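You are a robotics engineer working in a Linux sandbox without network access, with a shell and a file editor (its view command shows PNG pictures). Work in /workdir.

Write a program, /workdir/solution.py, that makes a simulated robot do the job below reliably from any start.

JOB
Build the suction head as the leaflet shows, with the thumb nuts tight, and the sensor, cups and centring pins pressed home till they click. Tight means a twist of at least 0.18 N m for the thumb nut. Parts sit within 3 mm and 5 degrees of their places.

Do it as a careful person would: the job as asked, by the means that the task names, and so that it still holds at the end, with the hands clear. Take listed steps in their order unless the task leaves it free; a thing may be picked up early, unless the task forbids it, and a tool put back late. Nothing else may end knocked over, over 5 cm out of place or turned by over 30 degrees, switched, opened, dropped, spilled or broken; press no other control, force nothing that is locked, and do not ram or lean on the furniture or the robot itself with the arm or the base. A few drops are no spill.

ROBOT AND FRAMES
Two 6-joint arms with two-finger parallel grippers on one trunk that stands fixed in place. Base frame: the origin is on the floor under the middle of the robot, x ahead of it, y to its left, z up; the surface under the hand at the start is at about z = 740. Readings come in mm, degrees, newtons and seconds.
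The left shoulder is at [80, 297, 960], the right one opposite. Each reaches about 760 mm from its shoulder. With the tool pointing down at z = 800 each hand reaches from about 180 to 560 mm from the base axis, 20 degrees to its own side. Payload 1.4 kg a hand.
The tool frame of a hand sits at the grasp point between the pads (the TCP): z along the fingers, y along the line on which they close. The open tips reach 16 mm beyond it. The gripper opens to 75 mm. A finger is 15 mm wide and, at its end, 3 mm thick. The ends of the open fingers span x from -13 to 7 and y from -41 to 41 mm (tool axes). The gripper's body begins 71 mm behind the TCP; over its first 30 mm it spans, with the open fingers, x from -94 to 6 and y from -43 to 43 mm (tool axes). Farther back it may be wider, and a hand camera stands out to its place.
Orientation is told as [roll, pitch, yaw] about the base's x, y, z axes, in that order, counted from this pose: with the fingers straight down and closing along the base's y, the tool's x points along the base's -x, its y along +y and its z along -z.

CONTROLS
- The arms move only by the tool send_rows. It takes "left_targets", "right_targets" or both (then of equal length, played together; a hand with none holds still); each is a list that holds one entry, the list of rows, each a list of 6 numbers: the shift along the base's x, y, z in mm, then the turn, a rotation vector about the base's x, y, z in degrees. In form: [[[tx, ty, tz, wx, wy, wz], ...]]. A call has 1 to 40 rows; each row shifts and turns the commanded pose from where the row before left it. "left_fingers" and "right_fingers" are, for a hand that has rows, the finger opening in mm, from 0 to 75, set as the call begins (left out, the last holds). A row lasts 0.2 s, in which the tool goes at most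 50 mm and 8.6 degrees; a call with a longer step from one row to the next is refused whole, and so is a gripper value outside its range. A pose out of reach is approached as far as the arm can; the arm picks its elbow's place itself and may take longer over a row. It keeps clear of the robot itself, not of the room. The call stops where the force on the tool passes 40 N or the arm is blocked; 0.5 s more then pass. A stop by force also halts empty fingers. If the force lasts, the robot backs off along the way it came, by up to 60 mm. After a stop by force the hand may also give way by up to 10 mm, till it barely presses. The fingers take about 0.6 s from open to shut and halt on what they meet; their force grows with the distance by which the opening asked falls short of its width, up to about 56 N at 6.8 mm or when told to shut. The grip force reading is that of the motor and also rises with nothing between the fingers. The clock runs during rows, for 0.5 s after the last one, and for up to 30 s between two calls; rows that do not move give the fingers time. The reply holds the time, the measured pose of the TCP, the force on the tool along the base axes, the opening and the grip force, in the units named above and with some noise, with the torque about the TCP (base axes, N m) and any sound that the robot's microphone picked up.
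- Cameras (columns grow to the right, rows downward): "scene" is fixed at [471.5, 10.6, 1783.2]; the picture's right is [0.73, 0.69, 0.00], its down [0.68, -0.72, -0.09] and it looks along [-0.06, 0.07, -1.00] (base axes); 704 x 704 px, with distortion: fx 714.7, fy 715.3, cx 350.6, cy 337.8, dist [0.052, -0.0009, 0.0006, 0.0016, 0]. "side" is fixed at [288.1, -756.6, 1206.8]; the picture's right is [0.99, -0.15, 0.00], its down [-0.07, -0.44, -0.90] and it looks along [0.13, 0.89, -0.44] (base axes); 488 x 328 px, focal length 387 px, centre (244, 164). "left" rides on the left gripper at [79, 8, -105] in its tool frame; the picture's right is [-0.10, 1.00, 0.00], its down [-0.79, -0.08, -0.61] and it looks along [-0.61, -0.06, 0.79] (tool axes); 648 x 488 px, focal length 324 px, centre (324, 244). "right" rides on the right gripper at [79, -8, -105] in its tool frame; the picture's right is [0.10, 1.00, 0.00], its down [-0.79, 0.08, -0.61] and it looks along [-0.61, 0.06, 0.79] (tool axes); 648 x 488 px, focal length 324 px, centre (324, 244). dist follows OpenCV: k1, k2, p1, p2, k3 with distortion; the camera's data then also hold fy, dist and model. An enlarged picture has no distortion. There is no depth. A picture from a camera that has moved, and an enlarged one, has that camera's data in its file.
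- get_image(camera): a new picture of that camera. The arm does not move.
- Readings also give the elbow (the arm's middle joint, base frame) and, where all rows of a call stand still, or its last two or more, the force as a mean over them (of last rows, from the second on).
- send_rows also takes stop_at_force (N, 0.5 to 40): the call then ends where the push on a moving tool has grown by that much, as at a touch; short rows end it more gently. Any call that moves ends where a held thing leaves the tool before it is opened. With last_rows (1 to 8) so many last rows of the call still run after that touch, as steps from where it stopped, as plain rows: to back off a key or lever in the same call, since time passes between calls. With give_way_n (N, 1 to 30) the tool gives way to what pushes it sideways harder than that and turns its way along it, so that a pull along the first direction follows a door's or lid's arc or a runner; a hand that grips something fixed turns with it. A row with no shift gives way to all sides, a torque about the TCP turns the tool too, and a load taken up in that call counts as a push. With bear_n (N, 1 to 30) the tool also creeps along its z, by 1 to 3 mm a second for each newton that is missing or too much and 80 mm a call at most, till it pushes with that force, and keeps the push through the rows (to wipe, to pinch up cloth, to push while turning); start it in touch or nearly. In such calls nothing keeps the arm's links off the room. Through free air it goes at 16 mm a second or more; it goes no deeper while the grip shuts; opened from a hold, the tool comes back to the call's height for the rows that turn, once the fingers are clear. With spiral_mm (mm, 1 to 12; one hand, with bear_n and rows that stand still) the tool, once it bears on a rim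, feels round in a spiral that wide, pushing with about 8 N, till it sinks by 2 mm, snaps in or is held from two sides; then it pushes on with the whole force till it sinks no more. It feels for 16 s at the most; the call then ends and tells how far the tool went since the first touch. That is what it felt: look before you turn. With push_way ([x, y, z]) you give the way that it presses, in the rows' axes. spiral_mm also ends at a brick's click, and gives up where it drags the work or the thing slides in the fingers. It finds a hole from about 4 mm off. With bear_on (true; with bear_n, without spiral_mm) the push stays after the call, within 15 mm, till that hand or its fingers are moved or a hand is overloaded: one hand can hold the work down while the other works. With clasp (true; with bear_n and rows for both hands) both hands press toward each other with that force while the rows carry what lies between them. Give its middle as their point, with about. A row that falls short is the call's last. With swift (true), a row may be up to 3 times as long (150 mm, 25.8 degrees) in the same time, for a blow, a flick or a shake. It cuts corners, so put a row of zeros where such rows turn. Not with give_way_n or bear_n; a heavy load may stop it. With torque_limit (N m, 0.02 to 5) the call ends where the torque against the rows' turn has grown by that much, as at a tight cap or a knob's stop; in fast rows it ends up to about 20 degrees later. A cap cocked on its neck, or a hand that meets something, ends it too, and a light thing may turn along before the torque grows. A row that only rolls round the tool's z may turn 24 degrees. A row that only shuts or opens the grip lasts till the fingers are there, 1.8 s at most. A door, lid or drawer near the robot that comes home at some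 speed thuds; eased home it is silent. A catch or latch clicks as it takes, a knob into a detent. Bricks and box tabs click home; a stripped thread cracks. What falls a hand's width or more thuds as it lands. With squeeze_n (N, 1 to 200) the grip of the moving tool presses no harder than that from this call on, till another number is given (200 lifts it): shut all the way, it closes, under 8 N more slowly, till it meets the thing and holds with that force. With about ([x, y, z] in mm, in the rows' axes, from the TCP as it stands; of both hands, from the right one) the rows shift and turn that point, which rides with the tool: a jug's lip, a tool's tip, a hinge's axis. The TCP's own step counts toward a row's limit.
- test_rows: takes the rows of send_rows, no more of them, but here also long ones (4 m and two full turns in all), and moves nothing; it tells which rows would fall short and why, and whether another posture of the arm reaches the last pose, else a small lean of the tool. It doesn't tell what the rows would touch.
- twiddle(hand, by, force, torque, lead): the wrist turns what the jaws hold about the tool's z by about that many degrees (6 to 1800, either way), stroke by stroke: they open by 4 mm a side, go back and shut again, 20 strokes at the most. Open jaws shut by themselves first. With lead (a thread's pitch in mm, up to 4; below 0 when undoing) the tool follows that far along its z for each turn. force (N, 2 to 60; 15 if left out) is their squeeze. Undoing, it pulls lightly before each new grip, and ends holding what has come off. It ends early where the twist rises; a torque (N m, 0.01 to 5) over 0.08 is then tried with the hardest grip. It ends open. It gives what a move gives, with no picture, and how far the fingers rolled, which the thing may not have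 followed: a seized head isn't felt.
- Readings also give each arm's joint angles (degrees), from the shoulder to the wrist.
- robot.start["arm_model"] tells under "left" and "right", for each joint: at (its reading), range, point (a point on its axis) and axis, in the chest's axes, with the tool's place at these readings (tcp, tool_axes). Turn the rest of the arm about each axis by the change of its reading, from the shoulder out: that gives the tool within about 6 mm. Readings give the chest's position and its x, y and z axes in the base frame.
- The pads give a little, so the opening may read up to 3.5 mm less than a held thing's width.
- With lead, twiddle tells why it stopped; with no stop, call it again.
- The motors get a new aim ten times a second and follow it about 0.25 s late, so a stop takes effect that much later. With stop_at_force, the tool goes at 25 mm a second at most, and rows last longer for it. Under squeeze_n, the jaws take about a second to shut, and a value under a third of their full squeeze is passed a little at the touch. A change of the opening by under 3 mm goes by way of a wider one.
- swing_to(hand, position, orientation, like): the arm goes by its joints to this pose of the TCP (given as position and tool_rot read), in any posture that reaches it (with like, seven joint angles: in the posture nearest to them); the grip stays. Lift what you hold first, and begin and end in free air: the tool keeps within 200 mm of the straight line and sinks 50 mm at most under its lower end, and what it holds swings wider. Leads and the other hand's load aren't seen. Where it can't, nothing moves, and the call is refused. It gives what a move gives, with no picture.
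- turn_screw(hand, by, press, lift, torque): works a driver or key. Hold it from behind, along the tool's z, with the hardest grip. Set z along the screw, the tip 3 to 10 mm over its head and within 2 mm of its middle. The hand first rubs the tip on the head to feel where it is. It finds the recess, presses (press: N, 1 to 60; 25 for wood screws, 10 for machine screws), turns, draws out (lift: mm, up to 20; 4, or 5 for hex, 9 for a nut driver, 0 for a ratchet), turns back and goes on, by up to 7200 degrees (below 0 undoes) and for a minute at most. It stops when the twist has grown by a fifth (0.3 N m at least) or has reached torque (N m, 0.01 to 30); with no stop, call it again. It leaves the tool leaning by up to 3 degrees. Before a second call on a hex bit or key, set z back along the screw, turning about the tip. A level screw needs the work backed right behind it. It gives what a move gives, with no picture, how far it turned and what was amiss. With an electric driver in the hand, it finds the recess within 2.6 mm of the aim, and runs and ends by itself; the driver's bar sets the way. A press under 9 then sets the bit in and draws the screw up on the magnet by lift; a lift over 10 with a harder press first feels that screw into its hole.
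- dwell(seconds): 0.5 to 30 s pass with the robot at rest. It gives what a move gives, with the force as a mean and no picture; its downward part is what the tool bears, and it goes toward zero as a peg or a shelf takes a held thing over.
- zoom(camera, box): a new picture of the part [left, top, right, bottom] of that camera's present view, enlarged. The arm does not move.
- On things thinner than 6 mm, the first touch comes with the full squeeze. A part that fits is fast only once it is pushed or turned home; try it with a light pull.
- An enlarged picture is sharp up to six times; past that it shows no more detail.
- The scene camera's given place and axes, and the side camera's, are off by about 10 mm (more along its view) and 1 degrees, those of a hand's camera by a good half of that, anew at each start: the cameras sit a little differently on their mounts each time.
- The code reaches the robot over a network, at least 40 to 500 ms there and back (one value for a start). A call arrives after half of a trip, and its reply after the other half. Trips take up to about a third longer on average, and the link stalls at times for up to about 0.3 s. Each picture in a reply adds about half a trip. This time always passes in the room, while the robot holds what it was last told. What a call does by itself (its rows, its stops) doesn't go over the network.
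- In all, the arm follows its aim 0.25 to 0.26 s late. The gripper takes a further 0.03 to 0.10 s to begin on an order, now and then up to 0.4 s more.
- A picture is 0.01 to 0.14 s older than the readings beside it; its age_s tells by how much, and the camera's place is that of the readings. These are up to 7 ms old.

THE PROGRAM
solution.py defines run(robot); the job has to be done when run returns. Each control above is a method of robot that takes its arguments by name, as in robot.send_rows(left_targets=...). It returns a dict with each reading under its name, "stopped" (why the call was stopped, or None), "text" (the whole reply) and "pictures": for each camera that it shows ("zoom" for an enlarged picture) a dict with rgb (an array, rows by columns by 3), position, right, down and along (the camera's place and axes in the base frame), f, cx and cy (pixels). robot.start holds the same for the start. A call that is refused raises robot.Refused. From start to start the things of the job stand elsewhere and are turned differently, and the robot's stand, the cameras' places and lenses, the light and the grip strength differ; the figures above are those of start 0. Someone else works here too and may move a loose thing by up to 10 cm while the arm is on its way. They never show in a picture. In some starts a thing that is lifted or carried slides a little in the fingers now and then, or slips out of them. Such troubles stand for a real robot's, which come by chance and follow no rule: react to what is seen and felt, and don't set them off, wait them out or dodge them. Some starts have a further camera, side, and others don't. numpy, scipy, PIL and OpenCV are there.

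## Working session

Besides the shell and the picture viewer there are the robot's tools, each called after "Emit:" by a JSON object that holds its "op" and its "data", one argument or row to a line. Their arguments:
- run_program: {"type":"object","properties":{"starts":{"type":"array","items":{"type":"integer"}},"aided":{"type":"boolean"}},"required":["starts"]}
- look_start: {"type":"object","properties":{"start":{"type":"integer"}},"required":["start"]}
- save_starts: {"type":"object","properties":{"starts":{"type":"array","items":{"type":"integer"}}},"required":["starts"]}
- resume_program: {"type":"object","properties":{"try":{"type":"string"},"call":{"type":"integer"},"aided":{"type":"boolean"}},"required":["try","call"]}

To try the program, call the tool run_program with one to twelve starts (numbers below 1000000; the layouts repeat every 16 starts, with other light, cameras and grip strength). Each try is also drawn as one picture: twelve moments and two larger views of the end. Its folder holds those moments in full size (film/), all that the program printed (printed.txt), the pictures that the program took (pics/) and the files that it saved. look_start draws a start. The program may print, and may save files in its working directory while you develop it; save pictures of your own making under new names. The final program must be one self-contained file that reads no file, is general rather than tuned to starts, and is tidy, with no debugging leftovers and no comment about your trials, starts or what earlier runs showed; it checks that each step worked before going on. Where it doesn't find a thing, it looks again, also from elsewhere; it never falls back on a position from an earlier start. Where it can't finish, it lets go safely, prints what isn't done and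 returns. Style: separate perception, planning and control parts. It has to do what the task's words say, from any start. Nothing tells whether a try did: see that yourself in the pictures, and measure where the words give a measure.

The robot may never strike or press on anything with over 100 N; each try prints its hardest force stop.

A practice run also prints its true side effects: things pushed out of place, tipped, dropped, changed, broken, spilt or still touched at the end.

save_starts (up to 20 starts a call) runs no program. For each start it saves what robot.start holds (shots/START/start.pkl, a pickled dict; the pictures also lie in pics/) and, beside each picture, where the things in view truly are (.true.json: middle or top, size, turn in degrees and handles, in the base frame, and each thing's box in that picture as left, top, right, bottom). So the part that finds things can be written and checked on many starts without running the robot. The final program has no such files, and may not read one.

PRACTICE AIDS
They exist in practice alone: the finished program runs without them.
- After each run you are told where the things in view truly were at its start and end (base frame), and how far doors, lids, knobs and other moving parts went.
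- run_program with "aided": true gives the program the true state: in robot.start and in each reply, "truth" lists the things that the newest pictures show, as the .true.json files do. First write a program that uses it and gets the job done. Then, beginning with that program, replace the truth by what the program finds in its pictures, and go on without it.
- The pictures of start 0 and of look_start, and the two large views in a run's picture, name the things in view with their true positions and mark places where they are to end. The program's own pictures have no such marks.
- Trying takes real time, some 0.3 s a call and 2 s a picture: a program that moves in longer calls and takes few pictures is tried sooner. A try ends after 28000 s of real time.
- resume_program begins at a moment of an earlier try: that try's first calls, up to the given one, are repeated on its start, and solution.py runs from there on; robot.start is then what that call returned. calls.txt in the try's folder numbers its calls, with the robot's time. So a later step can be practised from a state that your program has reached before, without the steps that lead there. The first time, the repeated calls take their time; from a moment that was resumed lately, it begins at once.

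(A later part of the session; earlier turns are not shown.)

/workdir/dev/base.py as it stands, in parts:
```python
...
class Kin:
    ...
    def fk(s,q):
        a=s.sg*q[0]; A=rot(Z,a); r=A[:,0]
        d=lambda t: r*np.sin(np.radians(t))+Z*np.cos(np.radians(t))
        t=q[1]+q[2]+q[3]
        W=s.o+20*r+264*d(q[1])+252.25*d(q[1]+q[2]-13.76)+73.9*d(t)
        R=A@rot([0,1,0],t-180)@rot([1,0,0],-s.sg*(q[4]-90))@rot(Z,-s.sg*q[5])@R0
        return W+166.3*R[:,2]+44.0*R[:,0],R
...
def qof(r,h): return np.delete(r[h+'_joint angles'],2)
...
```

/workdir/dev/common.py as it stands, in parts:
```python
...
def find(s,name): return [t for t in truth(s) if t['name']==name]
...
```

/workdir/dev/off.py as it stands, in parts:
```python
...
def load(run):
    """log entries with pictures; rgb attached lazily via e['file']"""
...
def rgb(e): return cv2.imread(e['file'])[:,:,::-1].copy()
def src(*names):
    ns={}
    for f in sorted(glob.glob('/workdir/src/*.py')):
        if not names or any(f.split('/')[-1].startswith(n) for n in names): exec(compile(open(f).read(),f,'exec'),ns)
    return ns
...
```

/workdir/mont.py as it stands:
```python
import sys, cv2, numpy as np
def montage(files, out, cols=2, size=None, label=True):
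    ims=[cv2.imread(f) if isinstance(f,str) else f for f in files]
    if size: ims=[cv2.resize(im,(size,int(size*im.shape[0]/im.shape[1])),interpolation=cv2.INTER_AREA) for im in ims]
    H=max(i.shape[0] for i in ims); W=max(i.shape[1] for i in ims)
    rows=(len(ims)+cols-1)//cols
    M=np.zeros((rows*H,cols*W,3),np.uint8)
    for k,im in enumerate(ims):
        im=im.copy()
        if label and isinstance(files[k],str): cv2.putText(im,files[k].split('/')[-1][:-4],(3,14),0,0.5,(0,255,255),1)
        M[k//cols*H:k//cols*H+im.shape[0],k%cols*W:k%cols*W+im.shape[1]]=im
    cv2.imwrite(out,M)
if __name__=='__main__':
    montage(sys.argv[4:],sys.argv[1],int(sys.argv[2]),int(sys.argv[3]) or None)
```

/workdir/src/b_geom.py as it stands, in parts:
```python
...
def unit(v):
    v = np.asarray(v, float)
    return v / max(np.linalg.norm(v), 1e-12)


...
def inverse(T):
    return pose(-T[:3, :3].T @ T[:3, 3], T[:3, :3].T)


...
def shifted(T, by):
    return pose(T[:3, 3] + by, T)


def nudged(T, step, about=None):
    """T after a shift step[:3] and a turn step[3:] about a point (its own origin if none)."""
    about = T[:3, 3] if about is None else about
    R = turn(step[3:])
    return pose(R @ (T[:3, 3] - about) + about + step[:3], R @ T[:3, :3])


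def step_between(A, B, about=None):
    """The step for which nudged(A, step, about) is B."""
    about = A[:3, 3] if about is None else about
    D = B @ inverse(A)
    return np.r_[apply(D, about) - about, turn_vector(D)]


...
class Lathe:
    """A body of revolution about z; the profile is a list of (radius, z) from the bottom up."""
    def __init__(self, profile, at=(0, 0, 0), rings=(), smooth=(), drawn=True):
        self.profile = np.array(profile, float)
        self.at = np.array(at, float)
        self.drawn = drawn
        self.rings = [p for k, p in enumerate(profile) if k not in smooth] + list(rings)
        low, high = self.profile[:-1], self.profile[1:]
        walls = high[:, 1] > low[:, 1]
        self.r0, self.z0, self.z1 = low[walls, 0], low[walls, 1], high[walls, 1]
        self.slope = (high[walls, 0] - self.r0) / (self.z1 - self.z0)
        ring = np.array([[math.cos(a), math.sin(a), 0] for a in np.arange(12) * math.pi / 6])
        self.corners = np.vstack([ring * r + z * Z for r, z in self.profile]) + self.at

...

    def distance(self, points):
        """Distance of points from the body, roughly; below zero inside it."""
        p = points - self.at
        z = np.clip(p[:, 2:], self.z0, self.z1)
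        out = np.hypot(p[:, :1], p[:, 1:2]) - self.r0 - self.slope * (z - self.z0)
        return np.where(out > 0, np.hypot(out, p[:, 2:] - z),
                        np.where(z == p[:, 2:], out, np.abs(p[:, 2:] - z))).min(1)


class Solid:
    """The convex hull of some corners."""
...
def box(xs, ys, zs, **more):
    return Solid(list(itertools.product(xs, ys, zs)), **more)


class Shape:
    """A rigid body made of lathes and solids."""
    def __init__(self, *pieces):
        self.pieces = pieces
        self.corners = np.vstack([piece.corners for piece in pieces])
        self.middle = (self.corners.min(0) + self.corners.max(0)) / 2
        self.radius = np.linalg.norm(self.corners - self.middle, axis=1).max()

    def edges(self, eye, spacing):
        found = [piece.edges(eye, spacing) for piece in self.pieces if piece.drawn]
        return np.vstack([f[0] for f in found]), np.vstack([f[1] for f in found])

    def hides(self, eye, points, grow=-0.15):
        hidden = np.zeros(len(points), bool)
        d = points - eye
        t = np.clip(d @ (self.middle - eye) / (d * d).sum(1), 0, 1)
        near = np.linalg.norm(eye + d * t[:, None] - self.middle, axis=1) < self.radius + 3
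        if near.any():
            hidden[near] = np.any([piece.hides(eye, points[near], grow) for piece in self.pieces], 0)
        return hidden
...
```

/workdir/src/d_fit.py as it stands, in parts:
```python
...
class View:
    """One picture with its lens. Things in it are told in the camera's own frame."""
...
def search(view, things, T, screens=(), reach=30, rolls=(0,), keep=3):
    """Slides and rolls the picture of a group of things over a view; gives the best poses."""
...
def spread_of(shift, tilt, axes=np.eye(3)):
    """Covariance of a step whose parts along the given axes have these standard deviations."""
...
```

View /workdir/v/a.png

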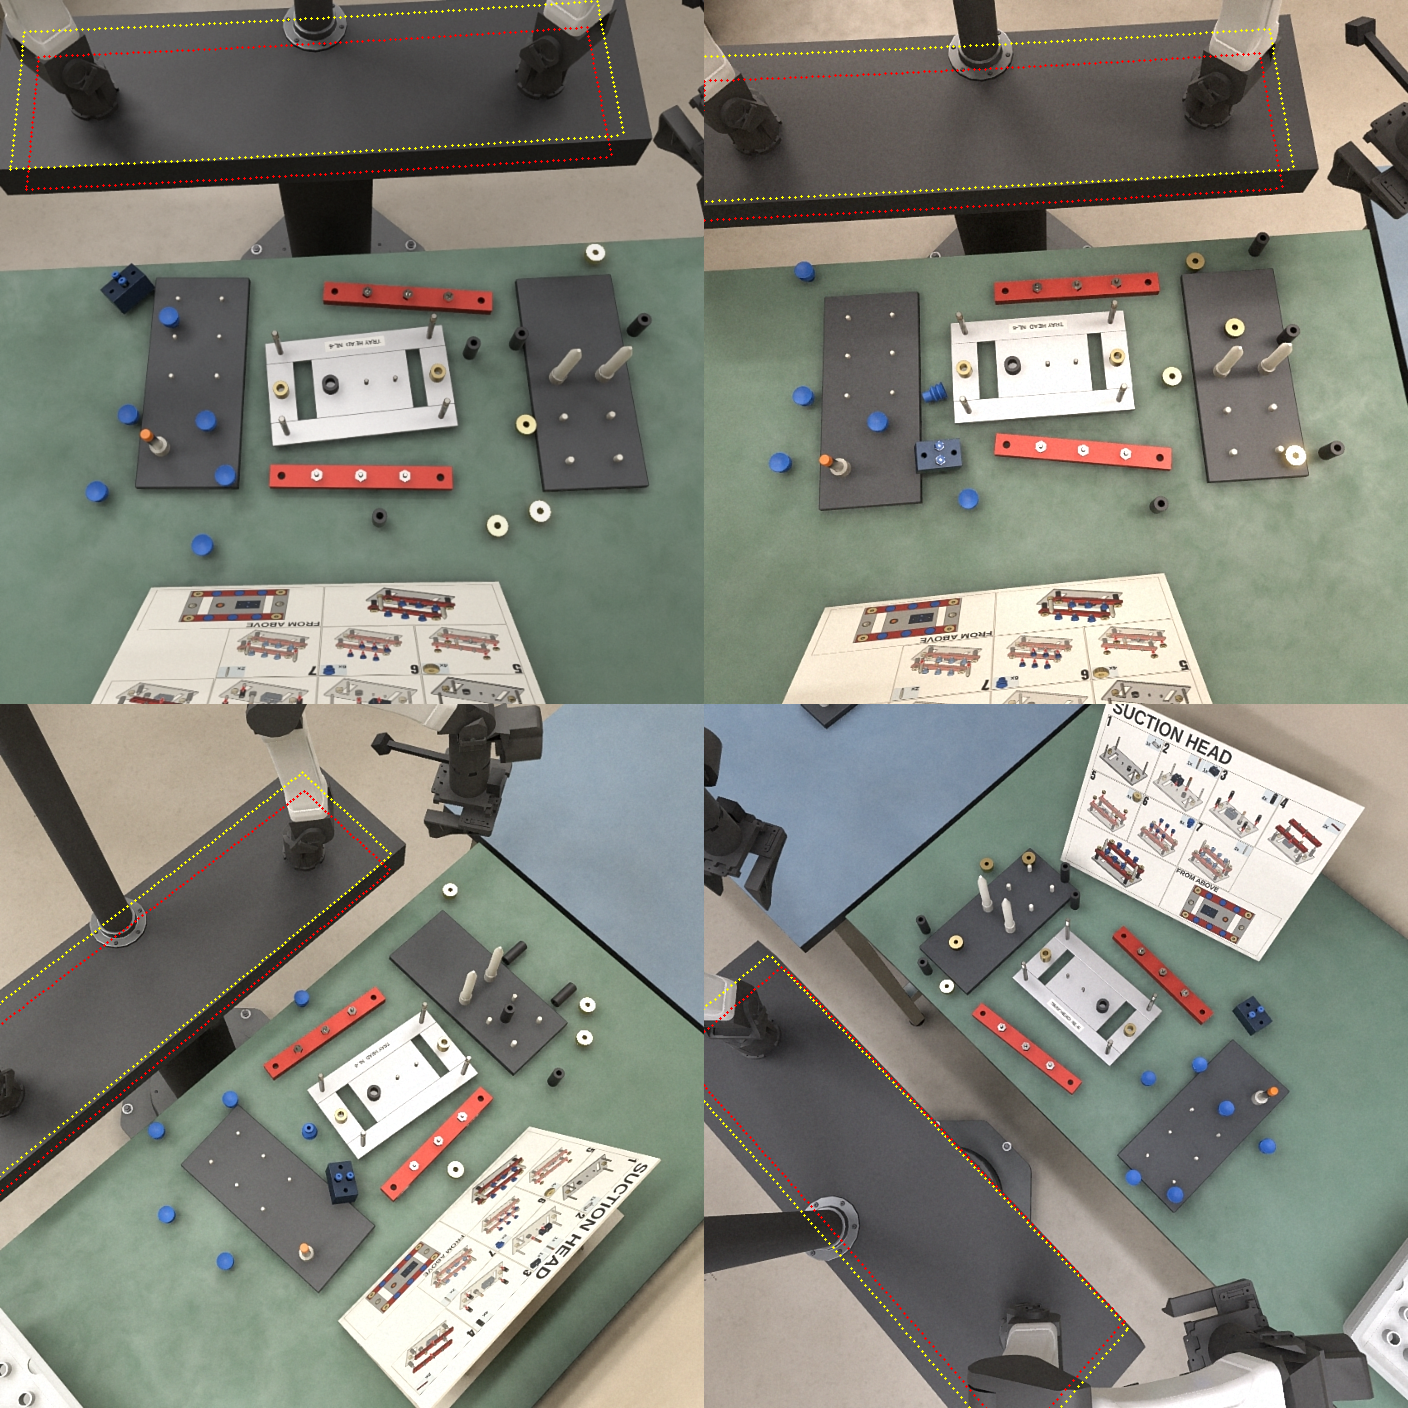

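View /workdir/v/b.png

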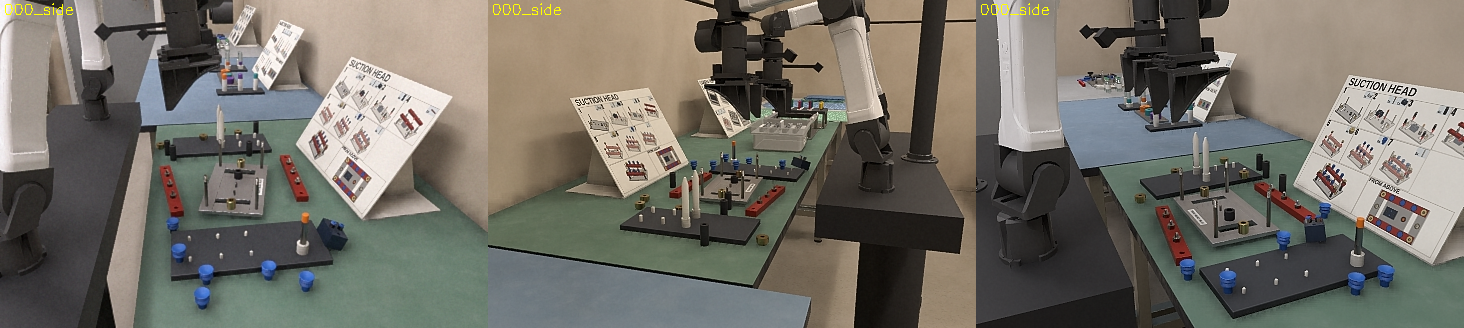

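```bash
cd /workdir
python3 - <<'E'
import re
s=open('src/b_geom.py').read()
s=s.replace('''    def distance(self, points):
        """Distance of points from the body, roughly; below zero inside it."""''','''    def skin(self, spacing):
        """Points all over the surface."""
        outline = np.vstack([(0, self.profile[0, 1]), self.profile, (0, self.profile[-1, 1])])
        points = []
        for a, b in zip(outline, outline[1:]):
            for r, z in np.linspace(a, b, int(np.linalg.norm(b - a) / spacing) + 2)[:-1]:
                around = np.linspace(0, 2 * math.pi, int(2 * math.pi * r / spacing) + 2)[:-1]
                points.append(np.c_[r * np.cos(around), r * np.sin(around), z + 0 * around])
        return np.vstack(points) + self.at

    def distance(self, points):
        """Distance of points from the body, roughly; below zero inside it."""''')
s=s.replace('''        self.drawn = drawn
        if lines is None:''','''        self.faces = hull.points[hull.simplices]
        self.drawn = drawn
        if lines is None:''')
s=s.replace('''    def distance(self, points):
        return (points @ self.planes''','''    def skin(self, spacing):
        points = []
        for face in self.faces:
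            sides = np.linalg.norm(np.roll(face, 1, 0) - np.roll(face, 2, 0), axis=1)
            apex, b, c = np.roll(face, -sides.argmin(), 0)
            for share in np.linspace(0, 1, int(sides.max() / spacing) + 2):
                count = int(share * sides.min() / spacing) + 2
                points.append(apex + share * (np.linspace(b, c, count) - apex))
        return np.vstack(points)

    def distance(self, points):
        return (points @ self.planes''')
s=s.replace('''        self.radius = np.linalg.norm(self.corners - self.middle, axis=1).max()
''','''        self.radius = np.linalg.norm(self.corners - self.middle, axis=1).max()
        self._skins = {}

    def skin(self, spacing):
        """Points on the surface, about so far apart; the corners are among them."""
        if spacing not in self._skins:
            points = np.vstack([piece.skin(spacing) for piece in self.pieces])
            points = points[self.distance(points) > -0.5]
            points = points[np.argsort(-np.linalg.norm(points - self.middle, axis=1))]
            _, first = np.unique((points / (0.8 * spacing)).round(), axis=0, return_index=True)
            self._skins[spacing] = points[first]
        return self._skins[spacing]
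''')
open('src/b_geom.py','w').write(s)
E
cat > src/c_shapes.py <<'E'
# ======================================================================================
# The shapes of the things. Each has its origin in the middle of its underside.
# ======================================================================================

SIDES = (-1, 1)
PLATE_TOP, SOCKET_TOP, DOWEL_TOP, STUD_TOP, TRAY_TOP = 14.0, 34.0, 26.0, 90.0, 12.0
STUDS = [(100.0 * i, 55.0 * j) for i in SIDES for j in SIDES]
BUSHINGS = [(102.5 * i, 0.0) for i in SIDES]
COLLAR, BLOCK_PLACE = (38.0, 0.0), (-28.0, 0.0)
BARBS, BAR_TOP, BARB_FOOT, BARB_TOP = (-55.0, 0.0, 55.0), 15.7, 24.0, 33.0
SENSOR_HOLDER, PIN_HOLDERS = (95.0, -35.0), [(0.0, 30.0 * i) for i in SIDES]


def post(place, radius, low, high, chamfer=1.0):
    return Lathe([(radius, low), (radius, high - chamfer), (radius - chamfer, high)],
                 (*place, 0), smooth=(1,))


def tube(place, radius, bore, low, high):
    return Lathe([(radius, low), (radius, high)], (*place, 0), rings=[(bore, high)])


def hole(place, radius, z):
    return Lathe([(radius, z - 0.01), (radius, z)], (*place, 0), smooth=(0,))


class Kind:
    """A sort of thing.

    A kind that is round looks the same however it is turned about z; the others look the same
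    after half a turn, if at all. One that is reversible also looks the same upside down.
    """

    def __init__(self, name, *pieces, is_round=False, reversible=False):
        self.name, self.shape = name, Shape(*pieces)
        self.is_round, self.reversible = is_round, reversible
        self.height = self.shape.corners[:, 2].max()


FRAME = Kind("frame",
             *[box((-120, 120), (40 * s, 70 * s), (8, PLATE_TOP)) for s in SIDES],
             *[box(xs, (-40, 40), (8, PLATE_TOP)) for xs in ((-120, -85), (-66, 60), (85, 120))],
             *[post(place, 3.9, PLATE_TOP, STUD_TOP) for place in STUDS],
             *[tube(place, 9.9, 5.0, PLATE_TOP, SOCKET_TOP) for place in BUSHINGS],
             tube(COLLAR, 10.8, 6.1, PLATE_TOP, SOCKET_TOP),
             *[post((BLOCK_PLACE[0] + 19 * s, 0), 2.9, PLATE_TOP, DOWEL_TOP) for s in SIDES])
SENSOR_TRAY = Kind("sensor tray", box((-145, 145), (-65, 65), (0, TRAY_TOP)),
                   *[post((x, 30 * s), 2.8, TRAY_TOP, 21) for x in (-110, -55, 0) for s in SIDES],
                   tube(SENSOR_HOLDER, 10.7, 6.4, TRAY_TOP, 31.7))
PIN_TRAY = Kind("pin tray", box((-145, 145), (-65, 65), (0, TRAY_TOP)),
                *[post((x, 30 * s), 4.0, TRAY_TOP, 26.4) for x in (55, 110) for s in SIDES],
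                *[tube(place, 9.6, 5.4, TRAY_TOP, 31.5) for place in PIN_HOLDERS])
LEAFLET = Kind("leaflet", Solid([(x, 210 * s, z) for s in SIDES
                                 for x, z in ((0, 0), (148, 266), (152, 0))]))
SENSOR = Kind("sensor", Lathe([(5.9, 0), (5.9, 68), (5.9, 81.3), (5.2, 82)], smooth=(2,)),
              is_round=True)
BLOCK = Kind("vacuum block", box((-28, 28), (-18, 18), (0, 30)),
             *[hole((19 * s, 0), 3.4, 30) for s in SIDES],
             *[tube((0, 9 * s), 5.0, 1.8, 37.8, 41) for s in SIDES],
             *[Lathe([(5.5, 30), (5.5, 37)], (0, 9 * s, 0), drawn=False) for s in SIDES])
SLEEVE = Kind("spacer sleeve", Lathe([(9, 0), (9, 45)], rings=[(4.5, 0), (4.5, 45)]),
              is_round=True, reversible=True)
RAIL = Kind("cup rail", box((-115, 115), (-14, 14), (0, BAR_TOP)),
            *[hole((100 * s, 0), 4.6, BAR_TOP) for s in SIDES],
            *[Lathe([(6.7, BAR_TOP), (6.7, BARB_FOOT)], (x, 0, 0)) for x in BARBS],
            *[post((x, 0), 2.8, BARB_FOOT, BARB_TOP, 0.7) for x in BARBS])
NUT = Kind("thumb nut", Lathe([(8.7, 0), (8.7, 4.7), (13, 4.7), (13, 17)],
                              rings=[(4.4, 0), (4.4, 17)]), is_round=True)
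CUP = Kind("suction cup", Lathe([(6.8, 0), (6.8, 9.5), (11.2, 14), (7, 17.2), (11.2, 21.5),
                                 (7, 24), (12, 27.2), (12, 28)], smooth=(1, 3, 5, 6)),
           is_round=True)
PIN = Kind("centring pin", Lathe([(5, 0), (5, 20), (7.5, 20), (7.5, 95.6), (2, 112)], smooth=(3,)),
           is_round=True)
PLATFORM = Shape(box((-120, 160), (-430, 430), (790, 862)),
                 *[Lathe([(48, 862), (48, 1010)], (60, 300 * s, 0)) for s in SIDES],
                 Lathe([(35, 862), (35, 1500)], (-60, 0, 0)))

# The gripper, in the tool frame.
FINGERTIP, WIDE_OPEN = 16.0, 75.0


def finger_shape(side):
    """One finger, with its pad on the plane y = 0. It is a plate that widens toward the palm."""
    stations = ((FINGERTIP, -6.1, 0, 2.85), (-10.7, -28.8, 0.7, 7.6), (-46.5, -63.5, 3.9, 22.5))
    tip, knee, root = np.array([[(x, side * y, z) for x in (6.3, back) for y in (inner, outer)]
                                for z, back, inner, outer in stations])
    return Shape(Solid(np.r_[tip, knee], lines=[(tip[1], knee[1]), (tip[2], knee[2]),
                                                (tip[0], tip[1]), (tip[0], tip[2])]),
                 Solid(np.r_[knee, root], lines=[(knee[1], root[1]),
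                                                 (knee[2], (knee[2] + root[2]) / 2)]),
                 Solid([(x, side * y, z) for y in (4, 24)
                        for x, z in ((7, -46.5), (-64, -46.5), (-95, -54), (-95, -70), (7, -70))],
                       drawn=False))


FINGERS = [finger_shape(side) for side in SIDES]
PALM = Shape(box((-95, 7), (-43, 43), (-102, -64)), Lathe([(32, -165), (32, -100)], (-44, 0, 0)))
WRIST = Shape(box((-85, 30), (-45, 45), (-265, -150)))
CAMERA = Shape(box((65, 103), (-26, 26), (-133, -91)), box((0, 80), (-14, 14), (-135, -108)))


def fingers_at(opening):
    return [(shape, pose(Y * side * (opening / 2 - 0.1))) for shape, side in zip(FINGERS, SIDES)]

E
cat > src/f_arm.py <<'E'
# ======================================================================================
# The model of the arms: their linkage, and how far they truly are from where they read
# ======================================================================================

HANDS = ("left", "right")
TOOL_DOWN = np.diag([-1.0, 1.0, -1.0])


def turns_about(axis, degrees):
    """Rotation matrices about base axis 0, 1 or 2, for an array of angles."""
    c, s = np.cos(np.radians(degrees)), np.sin(np.radians(degrees))
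    R = np.zeros(np.shape(c) + (3, 3))
    i, j = (axis + 1) % 3, (axis + 2) % 3
    R[..., axis, axis], R[..., i, i], R[..., j, j], R[..., i, j], R[..., j, i] = 1, c, c, -s, s
    return R


def poses(p, R):
    """Poses from arrays of places and rotations."""
    T = np.zeros(np.broadcast_shapes(np.shape(p)[:-1], np.shape(R)[:-2]) + (4, 4))
    T[..., :3, :3], T[..., :3, 3], T[..., 3, 3] = R, p, 1
    return T


class Linkage:
    """The six joints of one arm. All methods also take arrays of joint sets or poses."""

    LOW = np.array([-148.0, -88, 24, -88, 2, -118])
    HIGH = np.array([173.0, 118, 175, 88, 178, 118])
    OFFSET, UPPER, FORE, BEND, NECK = 20.0, 264.0, 252.25, 13.76, 73.9
    TO_TCP = np.array([44.0, 0, 166.3])

    def __init__(self, hand):
        self.mirror = 1 if hand == "right" else -1
        self.shoulder = np.array([60.0, -300 * self.mirror, 960])

    def chain(self, q):
        """The places of the shoulder, the elbow and the two wrist joints."""
        swing = np.radians(self.mirror * q[..., :1])
        out = np.cos(swing) * X + np.sin(swing) * Y
        pitches = np.radians(np.cumsum(q[..., 1:4], -1) - (0, self.BEND, 0))[..., None]
        links = (np.sin(pitches) * out[..., None, :] + np.cos(pitches) * Z) \
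            * np.array([[self.UPPER], [self.FORE], [self.NECK]])
        first = (self.shoulder + self.OFFSET * out)[..., None, :]
        return np.cumsum(np.concatenate([first, links], -2), -2)

    def pose(self, q):
        R = (turns_about(2, self.mirror * q[..., 0]) @ turns_about(1, q[..., 1:4].sum(-1) - 180)
             @ turns_about(0, self.mirror * (90 - q[..., 4]))
             @ turns_about(2, -self.mirror * q[..., 5]) @ TOOL_DOWN)
        return poses(self.chain(q)[..., 3, :] + R @ self.TO_TCP, R)

    def joints(self, T):
        """The joints for a pose; not a number where it is too far."""
        wrist = T[..., :3, 3] - T[..., :3, :3] @ self.TO_TCP - self.shoulder
        swing = np.degrees(np.arctan2(wrist[..., 1], wrist[..., 0]))
        M = turns_about(2, -swing) @ T[..., :3, :3] @ TOOL_DOWN
        pitch = np.arctan2(M[..., 0, 2], M[..., 2, 2]) + math.pi
        out = np.hypot(wrist[..., 0], wrist[..., 1]) - self.OFFSET - self.NECK * np.sin(pitch)
        up = wrist[..., 2] - self.NECK * np.cos(pitch)
        cosine = (out ** 2 + up ** 2 - self.UPPER ** 2 - self.FORE ** 2) / (2 * self.UPPER * self.FORE)
        elbow = np.arccos(np.where(np.abs(cosine) < 1, cosine, np.nan))
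        lift = np.arctan2(out, up) - np.arctan2(self.FORE * np.sin(elbow),
                                                self.UPPER + self.FORE * np.cos(elbow))
        yaw = np.arcsin(np.clip(M[..., 1, 2], -1, 1))
        roll = np.arctan2(M[..., 1, 0], M[..., 1, 1])
        q = np.degrees(np.stack([self.mirror * np.radians(swing), lift, elbow, pitch - lift - elbow,
                                 self.mirror * yaw, -self.mirror * roll], -1))
        return q + (0, 0, self.BEND, -self.BEND, 90, 0)

    def slack(self, q):
        """How many degrees the joints are inside their ranges."""
        return np.nan_to_num(np.minimum(q - self.LOW, self.HIGH - q).min(-1), nan=-90)


class Calibration:
    """A Kalman filter over the errors of both arms and the place of the frame.

    For each arm it holds the joints' offsets and sag, the error of the hand camera's mount and a
    remainder that is forgotten as the arm moves on. It learns from every sight of the frame.
    """

    BASE, FRAME_PLACE = slice(0, 6), slice(6, 9)
    JOINTS, TOOL, MOUNT, REST = slice(0, 9), slice(9, 15), slice(15, 21), slice(21, 27)
    REST_SPREAD = np.array([0.8, 0.8, 0.8, 0.2, 0.2, 0.2])
    PIVOT = np.array([450.0, 0, 740])

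    def __init__(self, frame):
        self.links = {hand: Linkage(hand) for hand in HANDS}
        self.frame_at_first = frame
        per_arm = np.r_[[2.5] * 6, [1.0] * 3, [1.0] * 3, [0.3] * 3, [5.0] * 3, [0.4] * 3,
                        self.REST_SPREAD]
        spread = np.r_[15, 15, 8, 0.3, 0.3, 1.2, [0.01] * 3, per_arm, per_arm]
        self.x, self.P = np.zeros(len(spread)), np.diag(spread ** 2)
        self.own = {hand: 9 + 27 * k + np.arange(27) for k, hand in enumerate(HANDS)}

    def _parts(self, hand, x):
        own = x[self.own[hand]]
        before = nudged(np.eye(4), x[self.BASE], self.PIVOT)
        after = nudged(np.eye(4), own[self.TOOL] + own[self.REST])
        return before, own[self.JOINTS], after

    def _bend(self, hand, q, errors):
        """How far the links stand from the joints' readings."""
        chain = self.links[hand].chain(q)
        out = np.linalg.norm((chain - chain[..., 3:, :])[..., :2], axis=-1)
        pitch = np.radians(q[..., 1:4].sum(-1))
        loads = np.stack([out[..., 0] / 400 - 1, out[..., 1] / 250 - 1, np.sin(pitch)], -1)
        return errors[:6] + (loads * errors[6:]) @ np.eye(6)[1:4]

    def tool(self, hand, q, x=None):
        """The true pose of the tool at these joint readings."""
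        before, errors, after = self._parts(hand, self.x if x is None else x)
        return before @ self.links[hand].pose(q + self._bend(hand, q, errors)) @ after

    def joints(self, hand, T):
        """The joint readings at which the tool truly has this pose."""
        before, errors, after = self._parts(hand, self.x)
        links = self.links[hand].joints(inverse(before) @ T @ inverse(after))
        return links - self._bend(hand, links - self._bend(hand, links, errors), errors)

    def mount(self, hand, x=None):
        """The pose of the hand camera in the tool frame."""
        s = self.links[hand].mirror
        right, along = unit([0.0972 * s, 0.9953, 0]), unit([-0.6096, 0.0595 * s, 0.7905])
        down = unit(np.cross(along, right))
        nominal = pose([79.3, -7.75 * s, -104.6], np.c_[np.cross(down, along), down, along])
        return nudged(nominal, (self.x if x is None else x)[self.own[hand]][self.MOUNT])

    def camera(self, hand, q, x=None):
        return self.tool(hand, q, x) @ self.mount(hand, x)

    def frame(self, x=None):
        dx, dy, yaw = (self.x if x is None else x)[self.FRAME_PLACE]
        return nudged(self.frame_at_first, np.array([dx, dy, 0, 0, 0, yaw]))

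    def _slopes(self, seen, about):
        """How the pose seen(x) changes with the state, as steps about a point."""
        T = seen(self.x)
        return np.array([step_between(T, seen(self.x + 1e-3 * d), about) / 1e-3
                         for d in np.eye(len(self.x))]).T

    def expect(self, seen, about):
        """The covariance of the pose seen(x), which is one as a camera sees it."""
        H = self._slopes(seen, about)
        return H @ self.P @ H.T

    def learn(self, seen, sighting, floor):
        """Takes in a sighting of the pose seen(x); floor is the covariance it can't get under."""
        noise = np.linalg.inv(sighting.information + 1e-6 * np.eye(6)) + floor
        before = self.x.copy()
        for _ in range(2):
            H = self._slopes(seen, sighting.about)
            back = step_between(sighting.T, seen(self.x), sighting.about)
            gain = self.P @ H.T @ np.linalg.inv(H @ self.P @ H.T + noise)
            self.x = before + gain @ (H @ (self.x - before) - back)
        self.P -= gain @ H @ self.P
        self.P = (self.P + self.P.T) / 2

    def arm_moved(self, hand, degrees):
        keep = 0.9 * math.exp(-degrees / 60)
        rest = self.own[hand][self.REST]
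        self.x[rest] *= keep
        self.P[rest] *= keep
        self.P[:, rest] *= keep
        self.P[rest, rest] += (1 - keep ** 2) * self.REST_SPREAD ** 2

    def frame_disturbed(self, shift, yaw):
        at = np.arange(len(self.x))[self.FRAME_PLACE]
        self.P[at, at] += np.array([shift, shift, yaw]) ** 2

E
cat > dev/t_arm.py <<'E'
import sys; sys.path.insert(0,'/workdir/dev')
from off import *
import base,time
G=src('a','b','c','d','f'); globals().update(G)
np.set_printoptions(suppress=True,linewidth=170,precision=2)
from common import find,at
for h in HANDS:
    L=Linkage(h); q=np.array([[20,30,90,40,70,50.],[-20,10,120,-10,130,-100.]]); p,R=base.Kin(h).fk(q[0]); print(np.abs(L.pose(q)[0]-pose(p,R)).max(),np.abs(L.joints(L.pose(q))-q).max())
print([len(s.skin(8.)) for s in FINGERS+[PALM,CAMERA]],len(WRIST.skin(20.)),len(FRAME.shape.skin(3.)),len(LEAFLET.shape.skin(3.)))
for s in(0,14,15):
    L,P=load(f'004_start{s}'); cal=Calibration(at(find(s,'suction head frame')[0])); F=[(FRAME.shape,np.eye(4))]
    for h in HANDS:
        es=[e for e in P if e['cam']==h and e['pic']['f']<330][:14]; vs=[View(dict(e['pic'],rgb=rgb(e))) for e in es]
        seen=lambda x: inverse(cal.mount(h,x)); T0=seen(cal.x); th=fingers_at(75); ab=T0[:3,3]; sp=cal.expect(seen,ab)
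        f=max((fit(vs[:2],th,shifted(T0,[x,y,0]),sp,reach=10,about=ab) for x in(-6,0,6) for y in(-6,0,6)),key=lambda f:f.support)
        f=fit(vs[:4],th,f.T,sp,reach=4,about=ab); cal.learn(seen,f,spread_of(.1,.2)); out=[]; qp=0
        for e,v in zip(es,vs):
            t0=time.time(); q=base.qof(e['state'],h); cal.arm_moved(h,np.abs(q-qp).max()); qp=q
            seen=lambda x: inverse(cal.camera(h,q,x))@cal.frame(x); T=seen(cal.x); ab=T[:3,3]; sp=cal.expect(seen,ab)
            sc=[(a,inverse(cal.mount(h))@b) for a,b in fingers_at(75)+[(PALM,np.eye(4))]]
            f=max((fit([v],F,t,spread_of(15,5),sc,reach=12,rounds=4) for t in search(v,F,T,sc,reach=45,rolls=(-6,-3,0,3,6))),key=lambda s:s.support)
            T0=cal.tool(h,q); cal.learn(seen,f,spread_of(.1,.03)); d=step_between(T0,cal.tool(h,q)); out.append((np.linalg.norm(d[:3]),np.linalg.norm(d[3:])))
        print(s,h,np.array(out).T[0].round(1),np.array(out).T[1].round(1),np.abs(cal.joints(h,cal.tool(h,q))-q).max().round(3),round(time.time()-t0,2)); print('    ',cal.x[cal.own[h]][:21].round(1))
E
python3 dev/t_arm.py
```

```text
5.684341886080802e-14 4.263256414560601e-14
5.684341886080802e-14 4.263256414560601e-14
[353, 353, 853, 421] 266 10611 45619
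0 left [3.9 7.1 1.9 1.8 1.5 1.7 0.9 2.9 1.5 2.2 2.3 1.  1.3 1. ] [5.2 0.4 0.2 0.4 0.4 0.4 0.2 0.6 0.3 0.2 0.2 0.3 0.3 0.3] 0.0 0.64
     [-0.4 -0.4  1.4 -1.7  0.2  4.6  1.  -0.6  1.  -0.2 -0.  -0.9 -0.2  0.  -0.1  1.  -1.5  6.1 -0.2  0.2 -0.2]
0 right [8.5 3.9 2.1 1.7 1.6 0.8 0.7 1.7 1.7 1.7 3.  1.8 1.2 0.6] [5.  0.4 0.4 0.3 0.3 0.3 0.2 0.4 0.3 0.3 0.2 0.2 0.3 0.2] 0.0 0.63
     [ 1.5  0.9 -0.  -2.   3.4 -2.   0.1 -0.2  0.6 -0.8 -0.  -0.3  0.1 -0.1 -0.  -3.9 -0.2  7.1 -0.1 -0.  -0.1]
14 left [2.  6.6 2.7 0.4 1.2 1.7 1.2 1.5 0.9 0.6 1.  0.6 1.6 1. ] [3.2 0.4 0.4 0.1 0.2 0.2 0.3 0.3 0.1 0.1 0.2 0.1 0.3 0.2] 0.0 0.55
     [-0.3 -0.8  1.9 -0.4 -0.  -3.4  0.8 -0.   0.5 -0.4  0.6 -1.2 -0.1  0.   0.  -6.9 -0.1 13.6 -0.2  0.3 -0.1]
14 right [ 3.8  2.4  1.8  2.1  4.2  1.6  1.5  2.3 17.1  9.   6.8  2.4  2.7  2. ] [3.3 0.7 0.8 0.2 0.3 0.3 0.3 0.3 2.4 1.8 1.2 0.9 0.4 0.5] 0.006 0.62
     [ 0.2  2.6 -3.4  4.1  1.1 -1.8  2.5 -3.9  3.2  1.2  0.5  1.1  0.2 -0.2 -0.  -6.8  1.7  1.4  0.2  0.   0. ]
15 left [3.1 2.2 2.1 2.1 1.3 1.1 0.5 2.1 1.6 1.  0.5 1.1 1.3 1.2] [2.  0.5 0.4 0.5 0.3 0.1 0.2 0.3 0.7 0.1 0.1 0.1 0.3 0.4] 0.0 0.56
     [-0.8 -0.1  0.7 -1.5 -1.7 -0.7  1.1 -0.6  1.3 -0.1  0.2 -1.2  0.  -0.2  0.  -4.9 -1.5  2.8  0.2 -0.3 -0.1]
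15 right [9.4 0.5 2.7 1.1 1.3 0.7 0.5 1.7 1.5 1.5 2.1 1.7 0.7 0.9] [2.8 0.5 0.5 0.2 0.3 0.3 0.2 0.3 0.3 0.3 0.3 0.4 0.3 0.2] 0.0 0.58
     [-0.4  0.4 -0.2  1.7  2.4  0.7 -0.1  0.1  0.7 -0.8  0.2 -0.5  0.  -0.2 -0.   2.1  7.8  0.2 -0.2 -0.4 -0. ]
```

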